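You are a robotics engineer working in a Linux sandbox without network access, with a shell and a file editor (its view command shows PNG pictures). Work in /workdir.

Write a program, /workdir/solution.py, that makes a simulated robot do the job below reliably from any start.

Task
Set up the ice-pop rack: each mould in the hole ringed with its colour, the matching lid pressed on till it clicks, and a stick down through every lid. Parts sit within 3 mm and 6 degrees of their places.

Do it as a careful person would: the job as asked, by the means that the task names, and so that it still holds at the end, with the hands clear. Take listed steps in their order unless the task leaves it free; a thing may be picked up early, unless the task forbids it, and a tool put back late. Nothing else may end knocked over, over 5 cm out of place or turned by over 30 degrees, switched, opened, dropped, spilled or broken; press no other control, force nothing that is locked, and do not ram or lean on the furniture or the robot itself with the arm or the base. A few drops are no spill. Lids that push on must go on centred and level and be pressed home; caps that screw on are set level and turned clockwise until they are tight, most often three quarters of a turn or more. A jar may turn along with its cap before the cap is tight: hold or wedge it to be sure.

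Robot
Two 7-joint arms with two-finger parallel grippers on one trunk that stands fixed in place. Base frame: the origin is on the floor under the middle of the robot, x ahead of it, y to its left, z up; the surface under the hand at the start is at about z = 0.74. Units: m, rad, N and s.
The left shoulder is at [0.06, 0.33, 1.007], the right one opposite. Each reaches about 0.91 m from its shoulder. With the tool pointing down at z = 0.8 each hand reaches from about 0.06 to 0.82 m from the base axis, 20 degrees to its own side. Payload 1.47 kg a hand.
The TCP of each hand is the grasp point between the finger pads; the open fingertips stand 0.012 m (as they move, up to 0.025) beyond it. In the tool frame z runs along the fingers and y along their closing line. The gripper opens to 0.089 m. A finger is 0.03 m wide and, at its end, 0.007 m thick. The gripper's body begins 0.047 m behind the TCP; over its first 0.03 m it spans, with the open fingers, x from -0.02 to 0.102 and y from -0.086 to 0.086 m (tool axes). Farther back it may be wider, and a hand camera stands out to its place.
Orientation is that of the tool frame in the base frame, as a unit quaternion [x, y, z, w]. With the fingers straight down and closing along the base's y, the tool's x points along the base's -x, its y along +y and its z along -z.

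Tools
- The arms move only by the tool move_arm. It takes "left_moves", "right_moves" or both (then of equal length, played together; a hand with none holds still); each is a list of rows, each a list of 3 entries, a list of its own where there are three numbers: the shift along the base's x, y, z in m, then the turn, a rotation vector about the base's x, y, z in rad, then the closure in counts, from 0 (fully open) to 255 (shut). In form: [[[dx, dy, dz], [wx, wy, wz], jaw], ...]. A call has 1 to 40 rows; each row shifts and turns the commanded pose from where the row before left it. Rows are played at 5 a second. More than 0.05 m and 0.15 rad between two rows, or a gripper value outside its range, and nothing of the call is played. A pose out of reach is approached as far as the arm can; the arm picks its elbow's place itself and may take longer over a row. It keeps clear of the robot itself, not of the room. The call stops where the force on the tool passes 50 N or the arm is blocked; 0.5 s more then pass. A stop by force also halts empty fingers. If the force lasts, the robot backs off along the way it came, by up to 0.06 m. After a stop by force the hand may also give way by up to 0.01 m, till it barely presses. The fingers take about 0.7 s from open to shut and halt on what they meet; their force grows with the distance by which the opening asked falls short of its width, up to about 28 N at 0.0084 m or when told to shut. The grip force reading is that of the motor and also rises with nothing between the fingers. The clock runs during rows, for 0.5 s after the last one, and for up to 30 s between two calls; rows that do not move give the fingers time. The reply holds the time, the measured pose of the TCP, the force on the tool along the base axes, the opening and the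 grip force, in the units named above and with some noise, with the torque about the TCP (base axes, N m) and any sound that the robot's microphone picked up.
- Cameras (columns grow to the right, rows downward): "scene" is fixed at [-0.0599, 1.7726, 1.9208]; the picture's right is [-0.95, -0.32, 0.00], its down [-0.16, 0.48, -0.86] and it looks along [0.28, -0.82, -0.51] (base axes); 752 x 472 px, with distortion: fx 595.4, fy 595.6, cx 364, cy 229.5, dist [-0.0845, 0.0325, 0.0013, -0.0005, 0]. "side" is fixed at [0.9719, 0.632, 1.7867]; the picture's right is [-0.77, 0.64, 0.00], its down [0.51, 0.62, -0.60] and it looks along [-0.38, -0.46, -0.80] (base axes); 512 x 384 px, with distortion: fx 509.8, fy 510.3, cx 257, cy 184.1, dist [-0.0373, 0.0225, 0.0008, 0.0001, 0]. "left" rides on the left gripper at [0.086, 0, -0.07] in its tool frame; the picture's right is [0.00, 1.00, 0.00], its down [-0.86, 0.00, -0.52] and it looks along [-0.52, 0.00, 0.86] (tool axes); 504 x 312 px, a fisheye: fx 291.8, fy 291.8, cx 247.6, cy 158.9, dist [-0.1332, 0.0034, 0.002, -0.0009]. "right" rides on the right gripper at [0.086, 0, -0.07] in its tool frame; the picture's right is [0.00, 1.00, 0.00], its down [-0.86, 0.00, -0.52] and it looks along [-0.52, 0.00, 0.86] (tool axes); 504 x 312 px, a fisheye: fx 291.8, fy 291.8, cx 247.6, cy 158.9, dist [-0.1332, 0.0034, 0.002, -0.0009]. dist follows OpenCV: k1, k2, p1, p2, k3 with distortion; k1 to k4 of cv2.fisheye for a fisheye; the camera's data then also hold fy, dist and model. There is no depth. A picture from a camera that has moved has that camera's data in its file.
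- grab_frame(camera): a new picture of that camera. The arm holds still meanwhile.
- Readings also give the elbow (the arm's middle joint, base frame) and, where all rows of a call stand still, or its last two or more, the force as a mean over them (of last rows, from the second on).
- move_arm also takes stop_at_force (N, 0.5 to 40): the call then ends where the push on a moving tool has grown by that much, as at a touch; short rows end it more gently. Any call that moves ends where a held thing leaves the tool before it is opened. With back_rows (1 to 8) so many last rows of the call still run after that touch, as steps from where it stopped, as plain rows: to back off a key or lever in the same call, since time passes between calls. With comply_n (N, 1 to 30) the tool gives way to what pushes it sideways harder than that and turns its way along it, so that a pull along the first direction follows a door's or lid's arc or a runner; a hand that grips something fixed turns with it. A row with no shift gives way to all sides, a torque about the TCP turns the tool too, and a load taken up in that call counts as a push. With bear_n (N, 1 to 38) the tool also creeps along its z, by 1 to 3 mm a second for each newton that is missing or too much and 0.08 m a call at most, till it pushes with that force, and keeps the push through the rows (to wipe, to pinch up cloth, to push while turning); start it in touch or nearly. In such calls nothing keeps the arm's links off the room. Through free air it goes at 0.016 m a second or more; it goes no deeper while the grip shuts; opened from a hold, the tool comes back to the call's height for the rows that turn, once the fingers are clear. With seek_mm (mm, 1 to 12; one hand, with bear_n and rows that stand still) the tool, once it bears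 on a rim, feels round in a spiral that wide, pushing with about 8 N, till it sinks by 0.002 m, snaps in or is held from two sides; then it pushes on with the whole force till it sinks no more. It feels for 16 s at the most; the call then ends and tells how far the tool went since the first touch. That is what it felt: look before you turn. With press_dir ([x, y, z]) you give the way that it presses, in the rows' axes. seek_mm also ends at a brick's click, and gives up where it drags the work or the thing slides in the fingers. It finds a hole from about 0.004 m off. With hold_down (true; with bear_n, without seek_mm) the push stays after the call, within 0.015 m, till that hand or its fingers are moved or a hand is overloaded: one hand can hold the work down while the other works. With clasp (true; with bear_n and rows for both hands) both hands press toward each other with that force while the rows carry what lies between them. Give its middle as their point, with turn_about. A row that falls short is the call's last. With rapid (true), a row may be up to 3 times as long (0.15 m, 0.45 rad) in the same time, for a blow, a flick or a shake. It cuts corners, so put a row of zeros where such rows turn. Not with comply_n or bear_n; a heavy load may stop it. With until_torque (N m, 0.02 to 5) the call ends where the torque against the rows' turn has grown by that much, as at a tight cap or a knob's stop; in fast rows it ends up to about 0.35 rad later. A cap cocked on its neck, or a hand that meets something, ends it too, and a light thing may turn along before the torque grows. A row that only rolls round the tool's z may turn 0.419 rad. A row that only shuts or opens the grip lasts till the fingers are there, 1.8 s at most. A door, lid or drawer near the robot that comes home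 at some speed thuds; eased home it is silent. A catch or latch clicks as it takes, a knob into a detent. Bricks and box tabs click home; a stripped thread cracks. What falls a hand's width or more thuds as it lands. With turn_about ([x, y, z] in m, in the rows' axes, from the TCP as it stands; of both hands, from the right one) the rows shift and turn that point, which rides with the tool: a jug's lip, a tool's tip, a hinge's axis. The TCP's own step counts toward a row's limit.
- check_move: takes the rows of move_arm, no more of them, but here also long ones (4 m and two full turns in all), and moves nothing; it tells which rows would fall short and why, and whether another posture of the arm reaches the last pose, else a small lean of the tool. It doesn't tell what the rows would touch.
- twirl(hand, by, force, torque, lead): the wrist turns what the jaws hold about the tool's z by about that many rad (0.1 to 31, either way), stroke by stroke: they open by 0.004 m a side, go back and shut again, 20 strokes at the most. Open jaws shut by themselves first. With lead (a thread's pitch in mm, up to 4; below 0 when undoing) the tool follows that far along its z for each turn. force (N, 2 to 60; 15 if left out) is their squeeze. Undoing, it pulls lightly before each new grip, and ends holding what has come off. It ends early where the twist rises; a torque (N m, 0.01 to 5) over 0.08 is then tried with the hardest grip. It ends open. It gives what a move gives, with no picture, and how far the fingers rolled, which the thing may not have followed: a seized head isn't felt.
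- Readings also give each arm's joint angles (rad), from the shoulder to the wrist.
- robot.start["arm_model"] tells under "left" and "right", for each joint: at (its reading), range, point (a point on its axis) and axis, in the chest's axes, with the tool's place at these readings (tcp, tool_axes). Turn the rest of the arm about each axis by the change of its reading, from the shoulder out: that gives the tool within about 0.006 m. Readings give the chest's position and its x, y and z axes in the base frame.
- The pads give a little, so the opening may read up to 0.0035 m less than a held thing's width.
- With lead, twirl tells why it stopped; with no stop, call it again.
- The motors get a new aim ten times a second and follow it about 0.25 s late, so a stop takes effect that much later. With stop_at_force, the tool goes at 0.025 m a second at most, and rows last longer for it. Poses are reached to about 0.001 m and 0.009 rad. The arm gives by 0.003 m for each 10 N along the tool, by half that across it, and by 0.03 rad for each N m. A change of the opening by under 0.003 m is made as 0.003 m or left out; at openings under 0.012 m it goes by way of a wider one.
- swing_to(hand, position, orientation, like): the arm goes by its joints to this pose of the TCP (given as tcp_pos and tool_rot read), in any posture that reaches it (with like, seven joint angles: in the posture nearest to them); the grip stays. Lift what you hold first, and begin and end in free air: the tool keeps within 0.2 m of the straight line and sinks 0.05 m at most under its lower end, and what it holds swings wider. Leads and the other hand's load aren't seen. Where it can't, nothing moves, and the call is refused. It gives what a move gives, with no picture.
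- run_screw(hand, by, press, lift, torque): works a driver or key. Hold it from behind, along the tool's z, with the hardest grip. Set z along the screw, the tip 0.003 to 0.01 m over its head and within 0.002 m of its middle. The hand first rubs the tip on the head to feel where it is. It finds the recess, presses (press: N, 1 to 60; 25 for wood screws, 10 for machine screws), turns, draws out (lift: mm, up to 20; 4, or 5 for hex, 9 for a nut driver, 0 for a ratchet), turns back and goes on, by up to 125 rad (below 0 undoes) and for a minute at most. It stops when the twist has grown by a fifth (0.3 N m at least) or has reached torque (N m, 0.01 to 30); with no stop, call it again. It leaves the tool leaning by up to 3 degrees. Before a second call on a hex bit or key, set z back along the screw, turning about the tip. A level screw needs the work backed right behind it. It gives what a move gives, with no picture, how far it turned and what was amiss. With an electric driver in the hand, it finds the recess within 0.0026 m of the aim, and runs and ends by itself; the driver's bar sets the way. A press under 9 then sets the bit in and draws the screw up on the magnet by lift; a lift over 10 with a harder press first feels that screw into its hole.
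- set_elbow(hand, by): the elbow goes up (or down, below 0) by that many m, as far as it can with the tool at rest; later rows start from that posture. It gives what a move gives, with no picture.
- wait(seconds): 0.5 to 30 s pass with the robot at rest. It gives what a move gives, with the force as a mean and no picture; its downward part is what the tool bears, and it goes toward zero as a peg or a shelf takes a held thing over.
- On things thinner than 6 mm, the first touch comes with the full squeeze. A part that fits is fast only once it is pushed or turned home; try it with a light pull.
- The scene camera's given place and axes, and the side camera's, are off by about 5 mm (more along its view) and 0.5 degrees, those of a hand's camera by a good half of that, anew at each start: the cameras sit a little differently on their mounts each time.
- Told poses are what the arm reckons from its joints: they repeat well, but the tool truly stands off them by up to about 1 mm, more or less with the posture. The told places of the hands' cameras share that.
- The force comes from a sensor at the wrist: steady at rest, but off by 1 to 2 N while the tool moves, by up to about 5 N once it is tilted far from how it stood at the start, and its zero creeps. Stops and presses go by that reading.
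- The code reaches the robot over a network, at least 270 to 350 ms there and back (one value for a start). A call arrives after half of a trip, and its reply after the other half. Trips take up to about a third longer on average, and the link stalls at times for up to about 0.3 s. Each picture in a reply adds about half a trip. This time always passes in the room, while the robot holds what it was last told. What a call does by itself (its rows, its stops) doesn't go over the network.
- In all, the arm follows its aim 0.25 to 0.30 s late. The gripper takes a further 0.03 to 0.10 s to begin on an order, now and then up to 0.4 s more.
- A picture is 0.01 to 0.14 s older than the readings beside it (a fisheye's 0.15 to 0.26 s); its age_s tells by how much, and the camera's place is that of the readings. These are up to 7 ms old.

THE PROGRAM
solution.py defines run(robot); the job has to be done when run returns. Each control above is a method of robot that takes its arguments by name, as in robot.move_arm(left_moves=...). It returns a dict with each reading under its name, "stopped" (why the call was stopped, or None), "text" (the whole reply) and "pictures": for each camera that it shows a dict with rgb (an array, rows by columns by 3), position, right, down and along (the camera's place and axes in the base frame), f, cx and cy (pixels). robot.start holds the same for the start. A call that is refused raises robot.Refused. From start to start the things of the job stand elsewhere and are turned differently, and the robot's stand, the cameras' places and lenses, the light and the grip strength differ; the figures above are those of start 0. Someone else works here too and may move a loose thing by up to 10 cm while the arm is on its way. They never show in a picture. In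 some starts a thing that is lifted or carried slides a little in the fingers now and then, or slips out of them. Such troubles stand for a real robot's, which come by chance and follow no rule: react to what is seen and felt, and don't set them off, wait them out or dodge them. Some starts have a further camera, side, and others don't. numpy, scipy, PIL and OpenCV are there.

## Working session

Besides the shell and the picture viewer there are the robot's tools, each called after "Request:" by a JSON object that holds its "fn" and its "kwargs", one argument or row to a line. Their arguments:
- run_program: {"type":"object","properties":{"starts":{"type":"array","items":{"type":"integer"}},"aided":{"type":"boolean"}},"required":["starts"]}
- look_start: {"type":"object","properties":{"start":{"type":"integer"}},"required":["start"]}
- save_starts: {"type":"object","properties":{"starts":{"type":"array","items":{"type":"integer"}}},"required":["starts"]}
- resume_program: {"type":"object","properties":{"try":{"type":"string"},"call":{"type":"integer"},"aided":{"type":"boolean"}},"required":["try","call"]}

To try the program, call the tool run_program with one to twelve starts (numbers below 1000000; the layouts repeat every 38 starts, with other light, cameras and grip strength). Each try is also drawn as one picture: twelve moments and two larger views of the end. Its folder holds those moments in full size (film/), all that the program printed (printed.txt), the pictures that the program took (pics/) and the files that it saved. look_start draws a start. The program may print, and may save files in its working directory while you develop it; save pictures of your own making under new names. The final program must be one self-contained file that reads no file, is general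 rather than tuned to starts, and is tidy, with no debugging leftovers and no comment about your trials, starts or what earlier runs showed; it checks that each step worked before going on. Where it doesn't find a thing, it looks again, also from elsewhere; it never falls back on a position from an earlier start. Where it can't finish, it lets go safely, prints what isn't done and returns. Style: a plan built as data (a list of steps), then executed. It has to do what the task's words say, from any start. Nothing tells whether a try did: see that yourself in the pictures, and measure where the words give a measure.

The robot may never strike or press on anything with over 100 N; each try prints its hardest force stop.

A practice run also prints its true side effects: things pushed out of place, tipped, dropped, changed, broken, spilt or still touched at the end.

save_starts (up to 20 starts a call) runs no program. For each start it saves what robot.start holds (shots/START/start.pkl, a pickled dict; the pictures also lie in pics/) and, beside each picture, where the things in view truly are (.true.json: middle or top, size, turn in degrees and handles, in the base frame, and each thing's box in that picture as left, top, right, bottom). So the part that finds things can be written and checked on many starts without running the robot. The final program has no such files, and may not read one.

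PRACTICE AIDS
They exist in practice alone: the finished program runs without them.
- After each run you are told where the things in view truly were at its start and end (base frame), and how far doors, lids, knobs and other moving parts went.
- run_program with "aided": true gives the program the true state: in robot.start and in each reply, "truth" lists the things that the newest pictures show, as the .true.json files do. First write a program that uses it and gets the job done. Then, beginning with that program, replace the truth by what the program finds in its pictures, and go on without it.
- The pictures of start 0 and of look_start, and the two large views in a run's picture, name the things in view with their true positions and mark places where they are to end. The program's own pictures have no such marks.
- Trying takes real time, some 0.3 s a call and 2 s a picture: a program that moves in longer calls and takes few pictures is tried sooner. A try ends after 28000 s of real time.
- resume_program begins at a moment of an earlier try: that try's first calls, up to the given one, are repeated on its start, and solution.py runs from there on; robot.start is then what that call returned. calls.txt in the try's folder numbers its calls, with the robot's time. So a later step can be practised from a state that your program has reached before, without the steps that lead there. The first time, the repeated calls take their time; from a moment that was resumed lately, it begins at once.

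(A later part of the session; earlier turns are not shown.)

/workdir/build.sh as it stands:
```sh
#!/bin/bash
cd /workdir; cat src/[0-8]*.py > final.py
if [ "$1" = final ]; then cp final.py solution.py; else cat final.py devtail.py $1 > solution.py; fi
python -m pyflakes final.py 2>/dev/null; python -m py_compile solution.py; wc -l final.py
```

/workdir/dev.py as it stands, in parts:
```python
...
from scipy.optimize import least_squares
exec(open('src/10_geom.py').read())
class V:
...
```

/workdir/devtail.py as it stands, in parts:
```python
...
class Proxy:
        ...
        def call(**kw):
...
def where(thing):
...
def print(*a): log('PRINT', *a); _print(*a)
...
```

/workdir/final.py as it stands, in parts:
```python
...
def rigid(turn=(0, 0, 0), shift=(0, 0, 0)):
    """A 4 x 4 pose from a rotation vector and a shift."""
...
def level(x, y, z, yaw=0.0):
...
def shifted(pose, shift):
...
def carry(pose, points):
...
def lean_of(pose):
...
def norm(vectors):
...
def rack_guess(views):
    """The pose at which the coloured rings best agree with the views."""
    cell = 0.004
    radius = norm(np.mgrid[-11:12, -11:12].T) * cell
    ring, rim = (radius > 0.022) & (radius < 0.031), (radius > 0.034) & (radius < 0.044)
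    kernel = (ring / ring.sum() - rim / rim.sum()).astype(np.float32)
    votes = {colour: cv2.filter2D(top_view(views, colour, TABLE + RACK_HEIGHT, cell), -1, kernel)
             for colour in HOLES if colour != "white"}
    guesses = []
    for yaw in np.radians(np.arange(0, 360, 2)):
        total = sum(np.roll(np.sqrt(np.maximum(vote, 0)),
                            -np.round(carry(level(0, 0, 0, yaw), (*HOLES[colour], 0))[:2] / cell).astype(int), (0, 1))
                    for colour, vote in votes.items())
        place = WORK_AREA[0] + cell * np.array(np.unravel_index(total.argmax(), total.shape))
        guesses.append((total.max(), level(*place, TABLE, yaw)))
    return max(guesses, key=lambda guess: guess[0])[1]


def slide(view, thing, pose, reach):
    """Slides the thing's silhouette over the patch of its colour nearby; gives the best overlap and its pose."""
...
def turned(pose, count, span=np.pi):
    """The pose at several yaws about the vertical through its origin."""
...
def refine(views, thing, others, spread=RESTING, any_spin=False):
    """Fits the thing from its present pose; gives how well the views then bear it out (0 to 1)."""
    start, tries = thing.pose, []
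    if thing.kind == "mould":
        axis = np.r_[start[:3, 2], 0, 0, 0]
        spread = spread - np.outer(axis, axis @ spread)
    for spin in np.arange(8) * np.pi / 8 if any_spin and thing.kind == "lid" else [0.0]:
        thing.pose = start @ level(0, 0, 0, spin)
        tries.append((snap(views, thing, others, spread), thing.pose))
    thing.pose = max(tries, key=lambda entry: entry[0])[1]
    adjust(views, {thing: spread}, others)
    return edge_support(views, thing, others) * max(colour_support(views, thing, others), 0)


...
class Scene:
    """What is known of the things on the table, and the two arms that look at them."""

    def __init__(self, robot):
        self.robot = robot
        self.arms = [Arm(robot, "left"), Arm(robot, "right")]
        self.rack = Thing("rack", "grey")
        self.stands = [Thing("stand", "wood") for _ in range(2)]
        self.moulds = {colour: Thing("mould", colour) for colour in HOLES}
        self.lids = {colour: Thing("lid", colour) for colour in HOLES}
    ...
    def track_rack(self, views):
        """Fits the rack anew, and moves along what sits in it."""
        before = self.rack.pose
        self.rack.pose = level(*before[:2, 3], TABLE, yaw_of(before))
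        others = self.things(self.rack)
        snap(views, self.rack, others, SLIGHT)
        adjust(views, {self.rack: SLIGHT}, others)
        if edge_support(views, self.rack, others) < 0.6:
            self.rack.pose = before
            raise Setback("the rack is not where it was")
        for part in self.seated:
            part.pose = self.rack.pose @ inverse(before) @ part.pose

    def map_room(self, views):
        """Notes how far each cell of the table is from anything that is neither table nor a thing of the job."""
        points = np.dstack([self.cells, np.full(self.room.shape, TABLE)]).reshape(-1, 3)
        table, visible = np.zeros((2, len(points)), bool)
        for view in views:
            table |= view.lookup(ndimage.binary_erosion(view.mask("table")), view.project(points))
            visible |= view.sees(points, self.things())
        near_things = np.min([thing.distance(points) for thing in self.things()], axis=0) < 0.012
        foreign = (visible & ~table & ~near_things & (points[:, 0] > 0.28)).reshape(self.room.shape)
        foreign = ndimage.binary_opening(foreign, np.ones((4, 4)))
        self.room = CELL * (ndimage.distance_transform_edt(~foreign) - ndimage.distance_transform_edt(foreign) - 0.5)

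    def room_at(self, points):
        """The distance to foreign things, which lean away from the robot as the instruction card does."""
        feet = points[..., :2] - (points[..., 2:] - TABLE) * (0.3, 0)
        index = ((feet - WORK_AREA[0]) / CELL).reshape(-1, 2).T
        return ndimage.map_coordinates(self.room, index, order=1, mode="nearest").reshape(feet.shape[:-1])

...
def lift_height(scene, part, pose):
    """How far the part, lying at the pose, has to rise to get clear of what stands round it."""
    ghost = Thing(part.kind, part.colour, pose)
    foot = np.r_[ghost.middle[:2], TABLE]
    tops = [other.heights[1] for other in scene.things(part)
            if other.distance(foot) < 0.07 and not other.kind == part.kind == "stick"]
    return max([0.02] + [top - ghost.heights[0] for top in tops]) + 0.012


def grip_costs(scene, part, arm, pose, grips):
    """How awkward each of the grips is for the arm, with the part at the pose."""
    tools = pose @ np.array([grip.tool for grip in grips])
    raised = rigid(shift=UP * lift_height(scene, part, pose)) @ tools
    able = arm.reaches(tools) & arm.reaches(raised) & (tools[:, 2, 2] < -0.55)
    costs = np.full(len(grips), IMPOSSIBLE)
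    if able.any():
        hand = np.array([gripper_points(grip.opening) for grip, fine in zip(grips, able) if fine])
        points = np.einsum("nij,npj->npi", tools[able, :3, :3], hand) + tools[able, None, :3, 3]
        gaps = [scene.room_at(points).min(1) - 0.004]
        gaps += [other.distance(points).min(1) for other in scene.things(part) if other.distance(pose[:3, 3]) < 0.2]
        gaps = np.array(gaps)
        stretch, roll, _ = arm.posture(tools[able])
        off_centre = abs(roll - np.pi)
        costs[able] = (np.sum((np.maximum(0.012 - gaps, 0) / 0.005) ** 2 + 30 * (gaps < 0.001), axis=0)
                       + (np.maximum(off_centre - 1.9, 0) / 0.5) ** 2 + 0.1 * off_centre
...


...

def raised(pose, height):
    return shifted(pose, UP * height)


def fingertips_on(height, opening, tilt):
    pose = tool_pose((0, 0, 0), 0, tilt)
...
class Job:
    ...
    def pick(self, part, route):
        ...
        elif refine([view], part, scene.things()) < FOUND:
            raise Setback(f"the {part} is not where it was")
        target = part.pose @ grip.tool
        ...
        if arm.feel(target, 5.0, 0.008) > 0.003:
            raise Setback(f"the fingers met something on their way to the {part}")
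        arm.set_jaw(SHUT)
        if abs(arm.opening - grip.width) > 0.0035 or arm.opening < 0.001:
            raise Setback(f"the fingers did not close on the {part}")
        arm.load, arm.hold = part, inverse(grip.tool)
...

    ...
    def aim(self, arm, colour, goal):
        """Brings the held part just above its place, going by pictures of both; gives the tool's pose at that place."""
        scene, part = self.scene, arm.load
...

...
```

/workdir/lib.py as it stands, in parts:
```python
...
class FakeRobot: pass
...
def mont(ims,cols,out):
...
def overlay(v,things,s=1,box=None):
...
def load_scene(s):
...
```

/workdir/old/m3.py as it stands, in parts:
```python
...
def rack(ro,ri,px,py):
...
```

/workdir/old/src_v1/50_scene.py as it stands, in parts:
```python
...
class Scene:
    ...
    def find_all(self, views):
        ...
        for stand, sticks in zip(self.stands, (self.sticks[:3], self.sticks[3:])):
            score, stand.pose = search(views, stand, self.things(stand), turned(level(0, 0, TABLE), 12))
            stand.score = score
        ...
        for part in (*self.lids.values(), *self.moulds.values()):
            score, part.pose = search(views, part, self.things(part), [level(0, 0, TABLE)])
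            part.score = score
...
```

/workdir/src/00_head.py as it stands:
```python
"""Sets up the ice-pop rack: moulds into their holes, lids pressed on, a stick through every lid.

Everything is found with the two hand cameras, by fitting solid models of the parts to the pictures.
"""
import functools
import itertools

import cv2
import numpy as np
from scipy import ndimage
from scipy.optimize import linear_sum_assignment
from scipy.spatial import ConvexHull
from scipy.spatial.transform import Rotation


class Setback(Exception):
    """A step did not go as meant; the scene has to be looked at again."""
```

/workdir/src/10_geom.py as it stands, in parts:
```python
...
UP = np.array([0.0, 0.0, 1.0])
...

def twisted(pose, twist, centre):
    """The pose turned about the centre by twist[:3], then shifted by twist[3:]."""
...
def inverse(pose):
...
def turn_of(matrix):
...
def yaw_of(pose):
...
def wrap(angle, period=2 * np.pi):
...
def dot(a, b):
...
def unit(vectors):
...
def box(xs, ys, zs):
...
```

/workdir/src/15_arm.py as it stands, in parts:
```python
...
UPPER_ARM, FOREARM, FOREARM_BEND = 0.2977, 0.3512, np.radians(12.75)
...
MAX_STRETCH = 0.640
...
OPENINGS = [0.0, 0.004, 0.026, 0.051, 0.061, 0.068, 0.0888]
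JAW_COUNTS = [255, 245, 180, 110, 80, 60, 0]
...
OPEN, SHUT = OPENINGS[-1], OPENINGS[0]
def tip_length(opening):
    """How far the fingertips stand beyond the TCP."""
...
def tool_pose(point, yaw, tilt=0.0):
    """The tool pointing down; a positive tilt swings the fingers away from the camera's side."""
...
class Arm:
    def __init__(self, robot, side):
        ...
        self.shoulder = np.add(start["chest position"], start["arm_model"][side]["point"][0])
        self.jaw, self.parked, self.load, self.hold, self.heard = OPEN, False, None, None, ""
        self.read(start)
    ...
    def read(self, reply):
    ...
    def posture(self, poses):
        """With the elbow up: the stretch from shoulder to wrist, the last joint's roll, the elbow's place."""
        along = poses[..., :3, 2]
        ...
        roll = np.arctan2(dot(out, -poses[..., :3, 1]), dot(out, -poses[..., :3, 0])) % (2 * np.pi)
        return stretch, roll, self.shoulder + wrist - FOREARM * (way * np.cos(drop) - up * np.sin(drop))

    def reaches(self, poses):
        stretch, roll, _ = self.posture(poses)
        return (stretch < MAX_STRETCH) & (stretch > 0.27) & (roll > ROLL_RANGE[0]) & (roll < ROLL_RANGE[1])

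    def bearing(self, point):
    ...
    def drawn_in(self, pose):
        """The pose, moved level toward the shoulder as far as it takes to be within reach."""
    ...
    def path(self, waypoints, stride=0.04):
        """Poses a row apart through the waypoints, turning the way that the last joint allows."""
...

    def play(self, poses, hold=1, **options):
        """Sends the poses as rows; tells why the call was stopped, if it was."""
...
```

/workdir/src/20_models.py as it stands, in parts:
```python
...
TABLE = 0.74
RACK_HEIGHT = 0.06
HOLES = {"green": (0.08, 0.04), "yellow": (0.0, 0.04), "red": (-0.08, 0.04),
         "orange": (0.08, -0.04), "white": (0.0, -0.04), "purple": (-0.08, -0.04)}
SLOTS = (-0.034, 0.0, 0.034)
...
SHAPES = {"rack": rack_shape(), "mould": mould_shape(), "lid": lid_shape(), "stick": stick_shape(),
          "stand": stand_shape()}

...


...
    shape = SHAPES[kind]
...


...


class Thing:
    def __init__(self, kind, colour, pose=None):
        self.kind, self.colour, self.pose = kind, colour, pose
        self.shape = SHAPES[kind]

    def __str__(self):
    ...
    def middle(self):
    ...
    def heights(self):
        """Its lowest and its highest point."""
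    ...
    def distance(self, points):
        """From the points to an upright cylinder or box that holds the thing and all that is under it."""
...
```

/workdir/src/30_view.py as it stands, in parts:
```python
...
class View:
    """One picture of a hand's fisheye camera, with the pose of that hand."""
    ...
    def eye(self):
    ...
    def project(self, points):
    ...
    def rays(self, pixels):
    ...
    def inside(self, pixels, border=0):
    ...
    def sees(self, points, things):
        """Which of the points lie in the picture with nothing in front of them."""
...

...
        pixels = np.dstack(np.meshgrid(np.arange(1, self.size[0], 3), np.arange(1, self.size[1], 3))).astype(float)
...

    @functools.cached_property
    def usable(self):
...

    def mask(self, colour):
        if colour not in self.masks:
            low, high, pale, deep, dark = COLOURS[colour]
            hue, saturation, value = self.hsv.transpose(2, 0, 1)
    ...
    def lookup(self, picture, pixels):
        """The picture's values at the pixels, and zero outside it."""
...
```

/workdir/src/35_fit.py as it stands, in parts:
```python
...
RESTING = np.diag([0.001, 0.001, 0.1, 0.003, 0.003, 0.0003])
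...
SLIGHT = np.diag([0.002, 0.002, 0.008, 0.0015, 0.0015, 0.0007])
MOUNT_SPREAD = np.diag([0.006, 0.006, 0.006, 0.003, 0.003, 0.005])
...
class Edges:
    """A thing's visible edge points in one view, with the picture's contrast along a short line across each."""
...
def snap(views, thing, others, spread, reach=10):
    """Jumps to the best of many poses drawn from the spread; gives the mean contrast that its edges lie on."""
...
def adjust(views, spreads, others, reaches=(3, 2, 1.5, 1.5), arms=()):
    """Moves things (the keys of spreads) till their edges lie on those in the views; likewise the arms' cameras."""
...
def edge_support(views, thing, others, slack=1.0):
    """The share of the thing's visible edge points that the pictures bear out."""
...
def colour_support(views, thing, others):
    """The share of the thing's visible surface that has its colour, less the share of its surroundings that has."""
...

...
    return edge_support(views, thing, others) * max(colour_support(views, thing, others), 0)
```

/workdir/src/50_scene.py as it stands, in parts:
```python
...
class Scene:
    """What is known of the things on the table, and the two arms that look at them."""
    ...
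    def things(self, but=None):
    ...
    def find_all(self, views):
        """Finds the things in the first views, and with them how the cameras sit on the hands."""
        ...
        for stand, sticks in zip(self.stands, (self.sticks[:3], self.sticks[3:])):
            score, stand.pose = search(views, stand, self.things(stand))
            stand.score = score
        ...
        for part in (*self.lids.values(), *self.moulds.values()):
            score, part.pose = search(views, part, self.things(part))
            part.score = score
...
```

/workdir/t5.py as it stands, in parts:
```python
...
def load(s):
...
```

```bash
cd /workdir && cat > src/38_search.py <<'E'
# ----------------------------------------------------------------- searching pictures

WORK_AREA = np.array([[0.18, -0.85], [1.02, 0.75]])
PATCH = 0.005
LEVELS = TABLE + np.arange(0.001, 0.1, 0.012)
# The radius of a patch that a thing fills, and of a ring round it that it mostly leaves free.
PATCH_RADII = {"mould": (0.018, 0.04), "lid": (0.024, 0.036), "stick": (0.004, 0.014), "stand": (0.012, 0.032)}


def table_grid(cell, height=TABLE):
    axes = np.meshgrid(*map(np.arange, *WORK_AREA, (cell, cell)), indexing="ij")
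    return np.dstack([*axes, np.full(axes[0].shape, height)])


def within_reach(points):
    return np.hypot(points[..., 0] - 0.06, abs(points[..., 1]) - 0.33) < 0.93


def ring_filter(inner, outer):
    radius = norm(np.mgrid[-10:11, -10:11].T) * PATCH
    ring = (radius >= inner) & (radius <= outer)
    return (ring / ring.sum()).astype(np.float32)


class Clues:
    """Where the views show a colour that none of the known things accounts for."""

    def __init__(self, views, colour, known):
        self.layers = []
        for view in views:
            explained = np.isfinite(view.depth_map([thing for thing in known if thing.colour == colour]))
            explained = ndimage.binary_dilation(explained, iterations=2) & view.mask(colour)
            limit = np.where(explained | ~view.usable, 0, np.minimum(view.depth_map(known) + 0.004, 0.75))
            self.layers.append((view, limit, cv2.GaussianBlur(view.mask(colour).astype(np.float32), (0, 0), 1.0)))

    def share(self, points):
        """For each set of points (the last axis but one), how often the views that see them show the colour."""
        coloured = seen = 0.0
        for view, limit, shade in self.layers:
            pixels = view.project(points)
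            visible = norm(points - view.eye) < view.lookup(limit, pixels)
            coloured = coloured + np.mean(visible * view.lookup(shade, pixels), axis=-1)
            seen = seen + np.mean(visible, axis=-1)
        return coloured / (seen + 0.3)

    def top_view(self, height):
        return self.share(table_grid(PATCH, height)[:, :, None]).astype(np.float32)

    def patches(self, kind, heights, count):
        """The points at these heights round which the colour stands out most."""
        inner, outer = PATCH_RADII[kind]
        kernel = ring_filter(0, inner) - ring_filter(outer - 0.005, outer + 0.005)
        points = np.array([table_grid(PATCH, height) for height in heights])
        merit = np.array([cv2.filter2D(self.top_view(height), -1, kernel) for height in heights]) * within_reach(points)
        while count and merit.max() > 0.1:
            point = points[np.unravel_index(merit.argmax(), merit.shape)]
            merit[norm(points - point) < 0.03] = 0
            count -= 1
            yield point

    def climb(self, shape, poses, spread, random):
        """Breeds the poses toward one whose body lies in the colour in all views; gives its share and that pose."""
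        body = shape.middle + 0.92 * (shape.points[::len(shape.points) // 40] - shape.middle)
        for scale in 3.0, 2.0, 1.2, 0.7, 0.0:
            points = np.einsum("nij,pj->npi", poses[:, :3, :3], body) + poses[:, None, :3, 3]
            shares = self.share(points) - 50 * np.maximum(TABLE - 0.001 - points[..., 2].min(1), 0)
            best, parents = shares.max(), poses[np.argsort(-shares)[:8]]
            twists = scale * random.standard_normal((200, 6)) @ spread.T
            poses = np.vstack([parents, jittered(np.repeat(parents, 25, axis=0), twists, shape.middle)])
        return best, poses[0]


def jittered(poses, twists, middle):
    """The poses, each turned about the point of its own frame and shifted."""
    moved = poses.copy()
    moved[:, :3, :3] = Rotation.from_rotvec(twists[:, :3]).as_matrix() @ poses[:, :3, :3]
    moved[:, :3, 3] += twists[:, 3:] + (poses - moved)[:, :3, :3] @ middle
    return moved


def scattered(shape, rest, point, random):
    """Many poses near the point, at any yaw in the given way of resting, or turned any way if none is given."""
    count = 1200 if rest is None else 300
    twists = np.zeros((count, 6))
    if rest is None:
        twists[:, :3] = Rotation.from_quat(random.standard_normal((count, 4))).as_rotvec()
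    else:
        twists[:, 2] = random.uniform(-np.pi, np.pi, count)
    poses = jittered(np.tile(np.eye(4) if rest is None else rest, (count, 1, 1)), twists, shape.middle)
    anchors = shape.middle + 0.25 * random.standard_normal((count, 3)) * np.ptp(shape.corners, axis=0)
    shifts = point - poses[:, :3, 3] - np.einsum("nij,nj->ni", poses[:, :3, :3], anchors)
    poses[:, :3, 3] += shifts * (1, 1, rest is None)
    return poses


def rack_guess(views):
    """The pose at which the coloured rings best agree with the views."""
    kernel = ring_filter(0.022, 0.031) - ring_filter(0.034, 0.044)
    votes = {colour: cv2.filter2D(Clues(views, colour, []).top_view(TABLE + RACK_HEIGHT), -1, kernel)
             for colour in HOLES if colour != "white"}
    guesses = []
    for yaw in np.radians(np.arange(0, 360, 2)):
        total = sum(np.roll(np.sqrt(np.maximum(vote, 0)),
                            -np.round(carry(level(0, 0, 0, yaw), (*HOLES[colour], 0))[:2] / PATCH).astype(int), (0, 1))
                    for colour, vote in votes.items())
        place = WORK_AREA[0] + PATCH * np.array(np.unravel_index(total.argmax(), total.shape))
        guesses.append((total.max(), level(*place, TABLE, yaw)))
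    return max(guesses, key=lambda guess: guess[0])[1]


def spun(pose, count):
    """The pose at evenly spaced turns about its own z."""
    return [pose @ level(0, 0, 0, spin) for spin in np.arange(count) * 2 * np.pi / count]


def refine(views, thing, others, spread=RESTING, any_spin=False):
    """Fits the thing from its present pose; gives how well the views then bear it out (0 to 1)."""
    tries = []
    for thing.pose in spun(thing.pose, 16)[:8] if any_spin and thing.kind == "lid" else [thing.pose]:
        tries.append((snap(views, thing, others, spread), thing.pose))
    thing.pose = max(tries, key=lambda entry: entry[0])[1]
    adjust(views, {thing: spread}, others)
    return support(views, thing, others)


def search(views, thing, others, anyhow=False):
    """The likeliest pose of the thing, upright on the table or lying anyhow, with its score."""
    clues, shape, random = Clues(views, thing.colour, others), thing.shape, np.random.default_rng(0)
    rests = [rest_pose(thing.kind, lean) for lean in RESTS[thing.kind]] + [None] if anyhow else [level(0, 0, TABLE)]
    guesses = []
    for point in clues.patches(thing.kind, LEVELS if anyhow else [TABLE + shape.middle[2]], 8):
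        for rest in rests:
            if rest is None or point[2] < carry(rest, shape.corners)[:, 2].max() + 0.02:
                spread = LOOSE if rest is None else RESTING
                share, pose = clues.climb(shape, scattered(shape, rest, point, random), spread, random)
                poses = [pose, upended(shape, pose)] if rest is None and thing.kind != "stick" else [pose]
                guesses += [(share, pose, spread) for pose in poses]
    best, tried = (0.0, None), 0
    for _, thing.pose, spread in sorted(guesses, key=lambda guess: -guess[0]):
        if tried < 16 and colour_support(views, thing, others) > 0.3:
            tried += 1
            score = refine(views, thing, others, spread, any_spin=True) * (0.85 if spread is LOOSE else 1)
            best = max(best, (score, thing.pose), key=lambda entry: entry[0])
    return best
E
python - <<'E'
def sub(f,a,b,n=1):
    s=open(f).read(); assert a in s,(f,a); open(f,'w').write(s.replace(a,b,n))
sub('/workdir/src/30_view.py','''    @functools.cached_property
    def usable(self):
        """The pixels that show the room, not the fingers or the lens's rim."""
        pixels = np.dstack(np.meshgrid(np.arange(1, self.size[0], 3), np.arange(1, self.size[1], 3))).astype(float)
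        clear = np.isinf(self.depth([], self.rays(pixels.reshape(-1, 2)))).reshape(pixels.shape[:2])
        coarse = (clear & self.inside(pixels)).astype(np.uint8)
        return cv2.resize(coarse, tuple(self.size), interpolation=cv2.INTER_NEAREST) > 0
''','''    def depth_map(self, things):
        """For each pixel, how far away the things or the fingers are; zero beyond the lens's rim."""
        pixels = np.dstack(np.meshgrid(np.arange(1, self.size[0], 3), np.arange(1, self.size[1], 3))).astype(float)
        depth = self.depth(things, self.rays(pixels.reshape(-1, 2))).reshape(pixels.shape[:2])
        return cv2.resize(np.where(self.inside(pixels), depth, 0), tuple(self.size), interpolation=cv2.INTER_NEAREST)

    @functools.cached_property
    def usable(self):
        """The pixels that show the room."""
        return np.isinf(self.depth_map([]))
''')
sub('/workdir/src/35_fit.py','''SLIGHT = ''','''LOOSE = np.diag([0.1, 0.1, 0.1, 0.003, 0.003, 0.003])
SLIGHT = ''')
open('/workdir/src/35_fit.py','a').write('''def support(views, thing, others):
    """How well the views bear out the thing at its pose (0 to 1)."""
    return edge_support(views, thing, others) * max(colour_support(views, thing, others), 0)


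''')
sub('/workdir/src/20_models.py','''

class Thing:''','''
# The angles between its axis and the vertical at which a part can lie on the table.
RESTS = {"mould": np.radians([0, 79.6, 180]), "lid": np.radians([0, 180]), "stick": np.radians([90])}


def rest_pose(kind, lean):
    """The part with its lowest point on the table and its middle over the origin, leaning about its y."""
    shape = SHAPES[kind]
    pose = rigid((0, lean, 0)) @ level(*-shape.middle, np.pi / 2 if kind == "stick" else 0)
    return shifted(pose, UP * (TABLE - carry(pose, shape.corners)[:, 2].min()))


def upended(shape, pose):
    return pose @ rigid((0, np.pi, 0), 2 * shape.middle * UP)


class Thing:''')
sub('/workdir/src/50_scene.py',"search(views, stand, self.things(stand), turned(level(0, 0, TABLE), 12))","search(views, stand, self.things(stand))")
sub('/workdir/src/50_scene.py',"search(views, part, self.things(part), [level(0, 0, TABLE)])","search(views, part, self.things(part))")
E
cat > t6.py <<'E'
from lib import *
for s in map(int,sys.argv[1:]):
    sc,views,T=load_scene(s); t0=time.time(); sc.find_all(views)
    old=pickle.load(open(f'v/scene{s}.pkl','rb'))[0]
    print(s,round(time.time()-t0),np.array([t.score for t in sc.things() if hasattr(t,'score')]),'dmax %.1f'%max(norm(t.middle-carry(p,t.shape.middle))*1000 for t,p in zip(sc.things(),old) if t.kind!='stick'),flush=True)
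E
(python t6.py 5 7 9 12 15 17 > o1.txt 2>&1 &); python t6.py 25 28 30 31 33 36 > o2.txt 2>&1; sleep 10; cat o1.txt o2.txt
```

```text
5 46 [0.72 0.73 0.75 0.8  0.77 0.7  0.75 0.81 0.74 0.7  0.65 0.69 0.75 0.59] dmax 1.2
7 50 [0.57 0.52 0.56 0.62 0.64 0.64 0.62 0.71 0.58 0.61 0.59 0.56 0.62 0.58] dmax 2.1
9 48 [0.79 0.69 0.85 0.64 0.84 0.82 0.8  0.84 0.72 0.73 0.74 0.62 0.71 0.71] dmax 1.6
12 49 [0.79 0.68 0.86 0.79 0.84 0.85 0.77 0.74 0.83 0.76 0.73 0.61 0.68 0.61] dmax 2.2
15 50 [0.8  0.68 0.66 0.84 0.77 0.81 0.8  0.72 0.74 0.67 0.8  0.62 0.79 0.7 ] dmax 1.4
25 45 [0.71 0.64 0.84 0.79 0.73 0.8  0.62 0.69 0.71 0.6  0.71 0.54 0.65 0.59] dmax 0.9
28 45 [0.8  0.73 0.85 0.74 0.83 0.85 0.74 0.72 0.65 0.64 0.72 0.55 0.8  0.58] dmax 2.1
30 46 [0.7  0.65 0.82 0.73 0.78 0.73 0.76 0.78 0.61 0.7  0.77 0.61 0.68 0.52] dmax 1.7
31 46 [0.79 0.67 0.84 0.79 0.83 0.36 0.82 0.83 0.73 0.7  0.77 0.72 0.74 0.61] dmax 1.3
33 51 [0.82 0.72 0.86 0.83 0.85 0.78 0.78 0.74 0.79 0.65 0.78 0.76 0.76 0.69] dmax 1.2
36 48 [0.81 0.71 0.88 0.85 0.79 0.86 0.71 0.83 0.7  0.73 0.76 0.62 0.56 0.65] dmax 1.7
```

```bash
cd /workdir && tail -1 o1.txt && cat >> lib.py <<'E'

from PIL import Image
def load_run(run):
    """start, list of calls with pictures put back."""
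    st,rec=pickle.load(open(f'/workdir/runs/{run}/rec.pkl','rb'))
    files=[f for f in sorted(glob.glob(f'/workdir/runs/{run}/pics/*.png')) if not os.path.basename(f).startswith('000')]
    byn={}
    for f in files: byn.setdefault(int(os.path.basename(f).split('_')[0]),[]).append(f)
    grabs=[(kw,r) for n,kw,r in rec if n=='grab_frame']
    assert len(grabs)==len(files),(len(grabs),len(files))
    for (kw,r),f in zip(grabs,files): r['pictures'][kw['camera']]['rgb']=np.array(Image.open(f).convert('RGB')); r['file']=f
    return st,rec
def run_views(run):
    """A scene at the start, and every picture of the run as a view (numbered from 1, as in the log)."""
    st,rec=load_run(run); r=FakeRobot(); r.start=st; sc=Scene(r); arms={a.side:a for a in sc.arms}
    first=[View(st['pictures'][a.side],a) for a in sc.arms]; views=[None]
    for v,a in zip(first,sc.arms): v.rgb=st['pictures'][a.side]['rgb']
    for n,kw,rep in rec:
        if isinstance(rep,str) or n=='check_move': continue
        if n=='grab_frame':
            p=rep['pictures'][kw['camera']]; v=View(p,arms[kw['camera']]); v.rgb=p['rgb']; v.truth=rep.get('truth'); views.append(v)
        else:
            for a in sc.arms: a.read(rep)
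    return sc,first,views
def show(t): return f"{t} {(t.middle*1000).round(1)} lean {np.degrees(lean_of(t.pose)):.1f} axis {t.pose[:3,2]}"
E
cat > t7.py <<'E'
from lib import *
sc,first,V=run_views('009_start4')
sc.find_all(first+V[1:9])
m=sc.moulds['green']; views=V[12:20]; t0=time.time()
print(refine(views,sc.lids['green'],sc.things(m)),show(sc.lids['green']))
s,m.pose=search(views,m,sc.things(m),True); print(s,show(m),time.time()-t0)
ims=[]
for v in views[4:]:
    c=v.project(m.middle).astype(int); x,y=np.clip(c-50,0,v.size-100)
    ims.append(overlay(v,sc.things(),3,(x,y,x+100,y+100)))
mont(ims,4,'v/a.png')
E
python t7.py
```

```text
17 47 [0.77 0.66 0.83 0.74 0.75 0.8  0.75 0.77 0.61 0.59 0.67 0.68 0.71 0.51] dmax 2.3
0.513445186899915 green lid [ 553.4 -311.1  749.3] lean 0.3 axis [0. 0. 1.]
0.7740768224314895 green mould [ 583.8 -277.9  763. ] lean 79.6 axis [ 0.83 -0.53  0.18] 8.681059837341309
```

```bash
cd /workdir && cat > src/60_plan.py <<'E'
# ----------------------------------------------------------------- choosing hand and grip

FINGER_HALF_WIDTH = 0.015
MAX_LEAN = np.radians(64)
STOPOVER_COST = 3.0
IMPOSSIBLE = 1000.0


@functools.cache
def finger_points(opening):
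    """Points on the outside of the fingers, in the tool frame."""
    half, tip = opening * 500, tip_length(opening) * 1000
    return np.vstack([box((-15, -7.5, 0, 7.5, 15), (-half - out, half + out), (tip - back,))
                      for out, back in ((0, 0), (7, 0), (14.5, 7), (0, 15), (15, 20), (0, 30), (17, 35))]) / 1000


@functools.cache
def body_points(opening):
    """Points on the outside of the links, the palm, the camera and the wrist, in the tool frame."""
    half, tip = opening * 500, tip_length(opening) * 1000
    angles = np.linspace(0, 2 * np.pi, 12, endpoint=False)
    parts = [box((-20, 0, 20), np.linspace(-1, 1, 5) * (half + 30), (tip - 48,)),
             box((-22, 0, 22), np.linspace(-1, 1, 7) * min(half + 50, 86), (-47, -77)),
             box((45, 75, 102), (-30, 0, 30), (-47, -75, -100))]
    parts += [np.c_[52 * np.cos(angles), 60 * np.sin(angles), np.full(12, z)] for z in range(-90, -300, -40)]
    return np.vstack(parts) / 1000


def fingers_at(corner, tilt, opening):
    """The tilted tool, with the lower corner of its fingertips (their middle if level) at the given x and z."""
    pose = tool_pose((0, 0, 0), 0, tilt)
    lowest = carry(pose, (np.sign(tilt) * FINGER_HALF_WIDTH, 0, tip_length(opening)))
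    return shifted(pose, (np.sign(tilt) * corner[0], 0, corner[1]) - lowest)


class Grip:
    """A way to hold a part: the tool's pose in its frame, and the opening of the fingers on it and round it."""

    def __init__(self, frame, corner, tilt, width, gap, cost=0.0, skims=False):
        self.tool = frame @ fingers_at(corner, tilt, width)
        self.tilt, self.width, self.opening, self.cost, self.skims = tilt, width, width + 2 * gap, cost, skims


@functools.cache
def grips_for(kind):
    """Grips from either end, with the fingers tilted against the part's axis in steps."""
    upright, crosswise, grips = np.eye(4), level(0, 0, 0, np.pi / 2), []
    from_below = upended(SHAPES[kind], upright)
    for tilt in np.radians(np.arange(-90, 91, 9)):
        past_axis = np.interp(abs(tilt), np.radians([11, 27, 45, 63, 72]), [-0.015, -0.006, -0.001, 0.006, 0.009])
        if kind == "mould":
            grips += [Grip(upright, (past_axis, 0.056), tilt, 0.0466, 0.008),
                      Grip(from_below, (past_axis, 0.052), tilt, 0.038, 0.01)]
        elif kind == "lid":
            grips += [Grip(upright, (past_axis, 0.002), tilt, 0.0535, 0.007),
                      Grip(from_below, (past_axis, 0.006), tilt, 0.0535, 0.007)]
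        else:
            grips += [Grip(upright, (past_axis, 0.092), tilt, 0.002, 0.008),
                      Grip(crosswise, (past_axis, 0.092), tilt, 0.01, 0.005, cost=1.5)]
            if abs(tilt) > 0.7:
                corner = np.array([0.0008, 0.105]) - 2 * FINGER_HALF_WIDTH * np.array([np.cos(tilt), np.sin(abs(tilt))])
                grips += [Grip(crosswise, corner, tilt, 0.01, 0.005, cost=3.0, skims=True)]
    return grips


def lift_height(scene, part, pose):
    """How far the part, lying at the pose, has to rise to get clear of what stands round it."""
    ghost = Thing(part.kind, part.colour, pose)
    foot = np.r_[ghost.middle[:2], TABLE]
    tops = [other.heights[1] for other in scene.things(part)
            if other.distance(foot) < 0.07 and not other.kind == part.kind == "stick"]
    return max([0.02] + [top - ghost.heights[0] for top in tops]) + 0.012


def crowding(gaps):
    return (np.maximum(0.012 - gaps, 0) / 0.005) ** 2 + 10 * np.maximum(0.001 - gaps, 0) / 0.001


class Stop:
    """A pose of a part, with how awkward it is there for each arm, spin of the part and grip."""

    def __init__(self, scene, part, pose, spin=0.0, colour=None, cost=0.0):
        self.part, self.pose, self.colour, self.arms = part, pose, colour, scene.arms
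        if part.kind == "stick":
            self.twins = np.array(spun(pose, 2) + spun(upended(part.shape, pose), 2))
        else:
            self.twins = np.array(spun(pose @ level(0, 0, 0, spin), 24))
        self.costs = cost + np.array([self.awkwardness(scene, arm) for arm in scene.arms])

    def awkwardness(self, scene, arm):
        grips = grips_for(self.part.kind)
        tools = self.twins[:, None] @ np.array([grip.tool for grip in grips])
        fingers = np.array([finger_points(grip.opening) for grip in grips])
        lowest = np.einsum("sgj,gpj->sgp", tools[..., 2, :3], fingers).min(-1) + tools[..., 2, 3]
        able = (tools[..., 2, 2] < -np.cos(MAX_LEAN)) & (abs(tools[..., 2, 1]) < 0.2) & (lowest > TABLE - 0.001)
        lifted = rigid(shift=UP * lift_height(scene, self.part, self.pose))
        able[able] = arm.reaches(tools[able]) & arm.reaches(lifted @ tools[able])
        costs = np.full(able.shape, IMPOSSIBLE)
        if not able.any():
            return costs
        tools, bodies = tools[able], np.array([body_points(grip.opening) for grip in grips])
        hands = np.concatenate([fingers, bodies], axis=1)[np.nonzero(able)[1]]
        points = np.einsum("nij,npj->npi", tools[:, :3, :3], hands) + tools[:, None, :3, 3]
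        gaps = [scene.room_at(points).min(1) - 0.004, points[:, fingers.shape[1]:, 2].min(1) - TABLE]
        gaps += [other.distance(points).min(1) for other in scene.things(self.part)
                 if other.distance(self.pose[:3, 3]) < 0.32]
        stretch, roll = arm.posture(tools)[:2]
        off_centre, lean, camera_low = abs(roll - np.pi), np.arccos(-tools[:, 2, 2].clip(-1, 1)), tools[:, 2, 0] < 0
        misses = sum((norm(tools[:, :3, 3] - miss[:3, 3]) < 0.02) & (dot(tools[:, :3, :3], miss[:3, :3]).sum(-1) > 2.9)
                     for miss in arm.misses)
        costs[able] = (crowding(np.array(gaps)).sum(0) + (lean / 0.64) ** 2 * (1 + camera_low) + 3.0 * misses
                       + (np.maximum(off_centre - 1.9, 0) / 0.5) ** 2 + 0.1 * off_centre
                       + (np.maximum(stretch - 0.62, 0) / 0.015) ** 2)
        return costs


class Route:
    """The least awkward carry between two stops; if aligned, the part ends at the stop's yaw or half a turn off."""

    def __init__(self, start, end, aligned=False):
        grips = grips_for(start.part.kind)
        total = start.costs[:, :, None] + end.costs[:, None] + [grip.cost for grip in grips]
        if aligned:
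            spins = np.arange(len(start.twins))
            total += IMPOSSIBLE * ((spins[:, None] - spins) % (len(spins) // 2) > 0)[..., None]
        arm, taken, placed, grip = np.unravel_index(total.argmin(), total.shape)
        self.cost, self.part, self.arm, self.grip = total.min(), start.part, start.arms[arm], grips[grip]
        self.hold = inverse(start.twins[taken] @ self.grip.tool) @ start.pose
        self.start, self.goal, self.colour = start.pose, end.twins[placed] @ self.grip.tool @ self.hold, end.colour


def stopovers(scene, part):
    """Ways to lay the part down at the places with most room that both arms reach."""
    points = table_grid(CELL).reshape(-1, 3)
    points = points[points[:, 0] > 0.35]
    space = np.min([scene.room_at(points)] + [other.distance(points) for other in scene.things(part)], axis=0)
    farther = np.max([norm((points - arm.shoulder)[:, :2]) for arm in scene.arms], axis=0)
    merit = 3 * np.minimum(space, 0.1) - 0.5 * np.maximum(farther, 0.65) - 0.2 * abs(points[:, 0] - 0.48)
    merit[space < part.shape.radius + 0.008] = -np.inf
    poses = []
    while merit.max() > -np.inf and len(poses) < 60:
        spot = points[merit.argmax()]
        merit[norm(points - spot) < 0.09] = -np.inf
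        for lean in RESTS[part.kind]:
            yaws = np.radians(np.arange(0, 360, 40)) if np.sin(lean) > 0.5 else [0.0]
            poses += [level(*spot[:2], 0, yaw) @ rest_pose(part.kind, lean) for yaw in yaws]
    return poses


def plan_carry(scene, part, colours):
    """The next carry on the easiest way, direct or by stopovers, to the part's place in one of the holes."""
    spin = np.arctan2(part.pose[2, 1], part.pose[2, 0]) if abs(part.pose[2, 2]) < 0.99 else 0.0
    if part.kind == "stick":
        part.pose = part.pose @ level(0, 0, 0, wrap(spin, np.pi / 2))
    start = Stop(scene, part, part.pose, spin)
    ends = [Stop(scene, part, raised(scene.place_of(part.kind, colour), short), spin, colour, 100 * short)
            for colour in colours for short in ((0, 0.012) if part.kind == "stick" else (0,))]
    best = min((Route(start, end, part.kind == "lid") for end in ends), key=lambda route: route.cost)
    total = best.cost
    stops = [Stop(scene, part, pose) for pose in stopovers(scene, part)] if total > 2 * STOPOVER_COST else []
    if stops:
        to_go = np.array([min(Route(stop, end).cost for end in ends) for stop in stops]) + STOPOVER_COST
        between = np.array([[Route(a, b).cost for b in stops] for a in stops]) + STOPOVER_COST
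        for _ in range(2):
            to_go = np.minimum(to_go, (between + to_go).min(1))
        for stop, rest in zip(stops, to_go):
            route = Route(start, stop)
            if route.cost + rest < total:
                best, total = route, route.cost + rest
    if total >= IMPOSSIBLE:
        raise Setback(f"no hand can bring the {part} to its place")
    return best


def choose_stick(scene, sticks, colours, colour):
    """The stick for the lid of that colour when all are shared out with the least awkwardness."""
    starts = [Stop(scene, stick, stick.pose) for stick in sticks]
    ends = [Stop(scene, sticks[0], scene.place_of("stick", other)) for other in colours]
    costs = np.array([[Route(start, end).cost for start in starts] for end in ends])
    row = colours.index(colour)
    return sticks[dict(zip(*linear_sum_assignment(costs))).get(row, costs[row].argmin())]


E
cat > src/50_scene.py <<'E'
# ----------------------------------------------------------------- the scene

CELL = 0.01
FOUND, SURE = 0.33, 0.5
SEATS = {"mould": 0.01, "lid": 0.075, "stick": 0.013}
SEATED = np.diag([0.02, 0.02, 0.04, 0.001, 0.001, 0.001])


class Scene:
    """What is known of the things on the table, and the two arms that look at them."""

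    def __init__(self, robot):
        self.robot = robot
        self.arms = [Arm(robot, "left"), Arm(robot, "right")]
        self.rack = Thing("rack", "grey")
        self.stands = [Thing("stand", "wood") for _ in range(2)]
        self.moulds = {colour: Thing("mould", colour) for colour in HOLES}
        self.lids = {colour: Thing("lid", colour) for colour in HOLES}
        self.sticks = [Thing("stick", "wood") for _ in HOLES]
        self.parts = [*self.lids.values(), *self.moulds.values(), *self.sticks]
        self.seated = {}
        self.room = np.ones(table_grid(CELL).shape[:2])

    def things(self, but=None):
        return [t for t in (self.rack, *self.stands, *self.parts) if t.pose is not None and t is not but]

    def look(self, arm):
        return View(self.robot.grab_frame(camera=arm.side)["pictures"][arm.side], arm)

    def has(self, kind, colour):
        return any(part.kind == kind and hole == colour for part, hole in self.seated.items())

    def place_of(self, kind, colour):
        """Where a part belongs: a stick in line with its lid's slot, the others in line with the rack."""
        yaw = yaw_of(self.lids[colour].pose) - yaw_of(self.rack.pose) if kind == "stick" else 0.0
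        return self.rack.pose @ level(*HOLES[colour], SEATS[kind], yaw)

    def stand_of(self, stick):
        """The stand that the stick is upright in, if any."""
        for stand in self.stands:
            if stand.pose is not None and abs(stick.pose[2, 2]) > 0.98 and stand.distance(stick.middle - 0.04 * UP) < 0:
                return stand
        return None

    def move(self, holder, pose):
        """Gives the rack or a stand a new pose, and moves along what sits in it."""
        inside = self.seated if holder is self.rack else [
            stick for stick in self.things() if stick.kind == "stick" and self.stand_of(stick) is holder]
        for part in inside:
            part.pose = pose @ inverse(holder.pose) @ part.pose
        holder.pose = pose

    def track(self, holder, views):
        """Fits the rack or a stand anew; tells whether it is still about where it was."""
        ghost = Thing(holder.kind, holder.colour, level(*holder.pose[:2, 3], TABLE, yaw_of(holder.pose)))
        others = self.things(holder)
        snap(views, ghost, others, SLIGHT)
        adjust(views, {ghost: SLIGHT}, others)
        there = edge_support(views, ghost, others) > 0.55
        if there:
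            self.move(holder, ghost.pose)
        return there

    def confirm_seat(self, part, views):
        """Checks that a part sits at its place; if not, it counts as loose, or as lost."""
        colour, others = self.seated[part], self.things()
        place = self.place_of(part.kind, colour)
        up = part.pose if part.pose[2, 2] > 0 else upended(part.shape, part.pose)
        part.pose = seat = level(*place[:3, 3], yaw_of(up))
        score = refine(views, part, others, SEATED)
        top = part.shape.middle * 2 * UP
        if score < FOUND / 2 or norm(carry(part.pose, top) - carry(seat, top)) > 0.006 or lean_of(part.pose) > 0.1:
            del self.seated[part]
            part.pose = None
        else:
            part.pose = level(*place[:3, 3], yaw_of(part.pose))
        return part in self.seated

    def moved_part(self, view):
        """A loose part that the view should show plainly and does not, if there is one."""
        others = self.things()
        for part in others:
            if part.kind in ("mould", "lid") and part not in self.seated and norm(part.middle - view.eye) < 0.35:
                if Edges(view, part, others, 1).count > 50 and colour_support([view], part, others) < 0.1:
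                    return part
        return None

    def map_room(self, views):
        """Notes how far each cell of the table is from anything that is neither table nor a thing of the job."""
        points = table_grid(CELL).reshape(-1, 3)
        table, visible = np.zeros((2, len(points)), bool)
        for view in views:
            table |= view.lookup(ndimage.binary_erosion(view.mask("table")), view.project(points))
            visible |= view.sees(points, self.things())
        near_things = np.min([thing.distance(points) for thing in self.things()], axis=0) < 0.012
        foreign = (visible & ~table & ~near_things & (points[:, 0] > 0.28)).reshape(self.room.shape)
        foreign = ndimage.binary_opening(foreign, np.ones((4, 4)))
        self.room = CELL * (ndimage.distance_transform_edt(~foreign) - ndimage.distance_transform_edt(foreign) - 0.5)

    def room_at(self, points):
        """The distance to foreign things, which lean away from the robot as the instruction card does."""
        feet = points[..., :2] - (points[..., 2:] - TABLE) * (0.3, 0)
        index = ((feet - WORK_AREA[0]) / CELL).reshape(-1, 2).T
        return ndimage.map_coordinates(self.room, index, order=1, mode="nearest").reshape(feet.shape[:-1])

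    def find_rack(self, views, arms=()):
        """Looks for the rack all over the table; with arms, also sets right how their cameras sit."""
        ghost, mounts = Thing("rack", "grey", rack_guess(views)), [arm.mount for arm in self.arms]
        inside = [Thing(part.kind, part.colour, ghost.pose @ inverse(self.rack.pose) @ part.pose) for part in self.seated]
        adjust(views, {ghost: RESTING}, inside, (7, 5, 4, 3, 2, 1.5), arms)
        if edge_support(views, ghost, inside) < 0.45:
            for arm, mount in zip(self.arms, mounts):
                arm.mount = mount
            return False
        self.move(self.rack, ghost.pose)
        return True

    def find_upright(self, things, views):
        for thing in things:
            score, pose = search(views, thing, self.things(thing))
            thing.pose = pose if score > (FOUND if thing.kind == "stand" else SURE) else None

    def fill_stands(self, views):
        """Takes the sticks that are seen in the stands for those that are missing."""
        for stand, offset in itertools.product(self.stands, SLOTS):
            stick = next((stick for stick in self.sticks if stick.pose is None), None)
            if stick and stand.pose is not None:
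                others = self.things()
                stick.pose = stand.pose @ level(offset, 0, 0.01)
                taken = any(other.kind == "stick" and norm(other.middle - stick.middle) < 0.015 for other in others)
                if taken or support(views, stick, others) < FOUND / 2:
                    stick.pose = None

    def first_sight(self, views):
        """Finds the things that stand on the table, and with them how the cameras sit on the hands."""
        if self.find_rack(views, self.arms):
            self.find_upright([*self.stands, *self.lids.values(), *self.moulds.values()], views)
            adjust(views, dict.fromkeys(self.things(), RESTING), self.things(), (6, 5, 4, 3, 2, 2, 1.5, 1.5), self.arms)
            self.fill_stands(views)
            self.map_room(views)

    def take_stock(self, views):
        """Checks all that was known against new views, and forgets what is not there any more."""
        if not self.track(self.rack, views) and not self.find_rack(views):
            raise Setback("the rack is nowhere to be seen")
        for stick in self.sticks:
            if stick.pose is not None and self.stand_of(stick):
                stick.pose = None
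        self.find_upright([stand for stand in self.stands if stand.pose is None or not self.track(stand, views)], views)
        for part in self.parts:
            if part in self.seated:
                if not (part.kind == "mould" and self.has("lid", part.colour)):
                    self.confirm_seat(part, views)
            elif part.pose is not None and refine(views, part, self.things()) < SURE:
                part.pose = None
        self.fill_stands(views)


E
cat > src/70_job.py <<'E'
# ----------------------------------------------------------------- moving about and looking

# Where the left hand looks from (x, y, yaw in degrees); the right hand mirrors it.
LOOKOUTS = [(0.58, 0.17, 35), (0.56, 0.15, 125), (0.58, 0.15, 215), (0.54, 0.17, 295)]
FURTHER_LOOKOUTS = [(0.5, 0.42, 90), (0.62, 0.45, 190), (0.42, 0.2, 240), (0.68, 0.3, 315)]
LOOKOUT_HEIGHT = 1.05
CLEAR_HEIGHT = TABLE + 0.145


class Crew:
    """The two arms, of which one works over the table while the other waits at its side."""

    def __init__(self, robot):
        self.scene = Scene(robot)
        self.first_views = [View(robot.start["pictures"][arm.side], arm) for arm in self.scene.arms]

    def kept_clear(self, arm, pose):
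        """The pose, drawn toward the shoulder till the hand can turn there without touching anything tall."""
        for _ in range(8):
            if pose[0, 3] > 0.6 and self.scene.room_at(pose[:3, 3]) < 0.13:
                pose = shifted(pose, 0.02 * unit((arm.shoulder - pose[:3, 3]) * (1, 1, 0)))
        return pose

    def travel(self, arm, target, jaw=None):
        """Goes up, across above everything on the table, and down to the target."""
        points = np.vstack([finger_points(SHUT), body_points(OPEN)])
        if arm.load:
            points = np.vstack([points, carry(arm.hold, arm.load.shape.corners)])
        hang = max(-(points @ pose[2, :3]).min() for pose in (arm.pose, target))
        ends = [raised(pose, max(0, CLEAR_HEIGHT + max(hang, 0.04) - pose[2, 3])) for pose in (arm.pose, target)]
        arm.parked = False
        if jaw is not None:
            arm.go(ends[0])
            arm.jaw = jaw
        arm.go(ends[0], self.kept_clear(arm, ends[0]), self.kept_clear(arm, ends[1]), ends[1])
        arm.raise_elbow()
        arm.go(target)

    def park(self, arm):
        if not arm.parked:
            point = np.array([0.38, 0.52 * arm.sign, LOOKOUT_HEIGHT])
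            self.travel(arm, tool_pose(point, arm.bearing(point) + np.clip(arm.roll, 1.6, 4.7)))
            arm.parked = True

    def make_way(self, arm):
        for other in self.scene.arms:
            if other is not arm:
                self.park(other)

    def look_from(self, arm, poses):
        """Views from poses that are given in the order of their yaw."""
        self.make_way(arm)
        views = []
        for pose in sorted(poses, key=lambda pose: arm.posture(pose)[1], reverse=bool(arm.roll > np.pi)):
            self.travel(arm, arm.drawn_in(self.kept_clear(arm, pose)), OPEN)
            views.append(self.scene.look(arm))
        return views

    def look_round(self, lookouts):
        return [view for arm in sorted(self.scene.arms, key=lambda arm: arm.parked) for view in self.look_from(
            arm, [tool_pose((x, y * arm.sign, LOOKOUT_HEIGHT), np.radians(yaw * arm.sign)) for x, y, yaw in lookouts])]

    def look_at(self, point):
        """Close views of the point from two sides."""
        arm = min(self.scene.arms, key=lambda arm: norm(point - arm.shoulder))
        above = np.r_[point[:2], CLEAR_HEIGHT + 0.04]
        return self.look_from(arm, [tool_pose(above, arm.bearing(point) + roll) @ rigid(shift=(0.04, 0, 0))
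                                    for roll in np.radians([105, 255])])

    def hunt(self, part, views):
        """Looks for a part however it may lie, and checks what it finds from close by."""
        decoys = []
        for _ in range(3):
            _, part.pose = search(views, part, self.scene.things(part) + decoys, anyhow=True)
            if part.pose is None:
                return
            spot = part.middle
            close = self.look_at(spot)
            views += close
            _, pose = search(views, part, self.scene.things(part) + decoys, anyhow=True, near=spot)
            part.pose = pose
            if pose is not None and support(close, part, self.scene.things()) > FOUND:
                return
            decoys += [Thing(part.kind, part.colour, pose)] if pose is not None else []
        part.pose = None

    def survey(self):
        """Brings the scene up to date, going to further places while something is missing."""
        scene, views = self.scene, self.first_views
        self.first_views, known = [], scene.rack.pose is not None
        for lookouts in LOOKOUTS, FURTHER_LOOKOUTS:
            views += self.look_round(lookouts)
            if scene.rack.pose is None:
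                scene.first_sight(views)
            elif known and lookouts is LOOKOUTS:
                scene.take_stock(views)
            for part in scene.parts:
                if part.pose is None and scene.rack.pose is not None:
                    self.hunt(part, views)
            if all(part.pose is not None for part in scene.parts):
                return
        if scene.rack.pose is None:
            raise Setback("the rack is nowhere to be seen")


# ----------------------------------------------------------------- handling

HOVER, LAST_LOOK = 0.075, 0.03
ENTRY = {"mould": 0.05, "lid": 0.01, "stick": 0.081}
LID_TOP, PRESS_OPENING = 0.012, 0.041
ATTEMPTS = 5


def held_spread(arm, scale):
    """The ways that a part can sit differently between the pads; the scale widens those in which it can slide."""
    part, none = arm.load, np.zeros(3)
    closing, axis = arm.pose[:3, 1], part.pose[:3, 2]
    across = np.cross(closing, axis)
    lever = part.middle - carry(arm.pose, (0, 0, 0.015))
    turns = [0.01 * scale * closing, 0.006 * across, (0.04 if part.kind == "lid" else 0.005) * axis]
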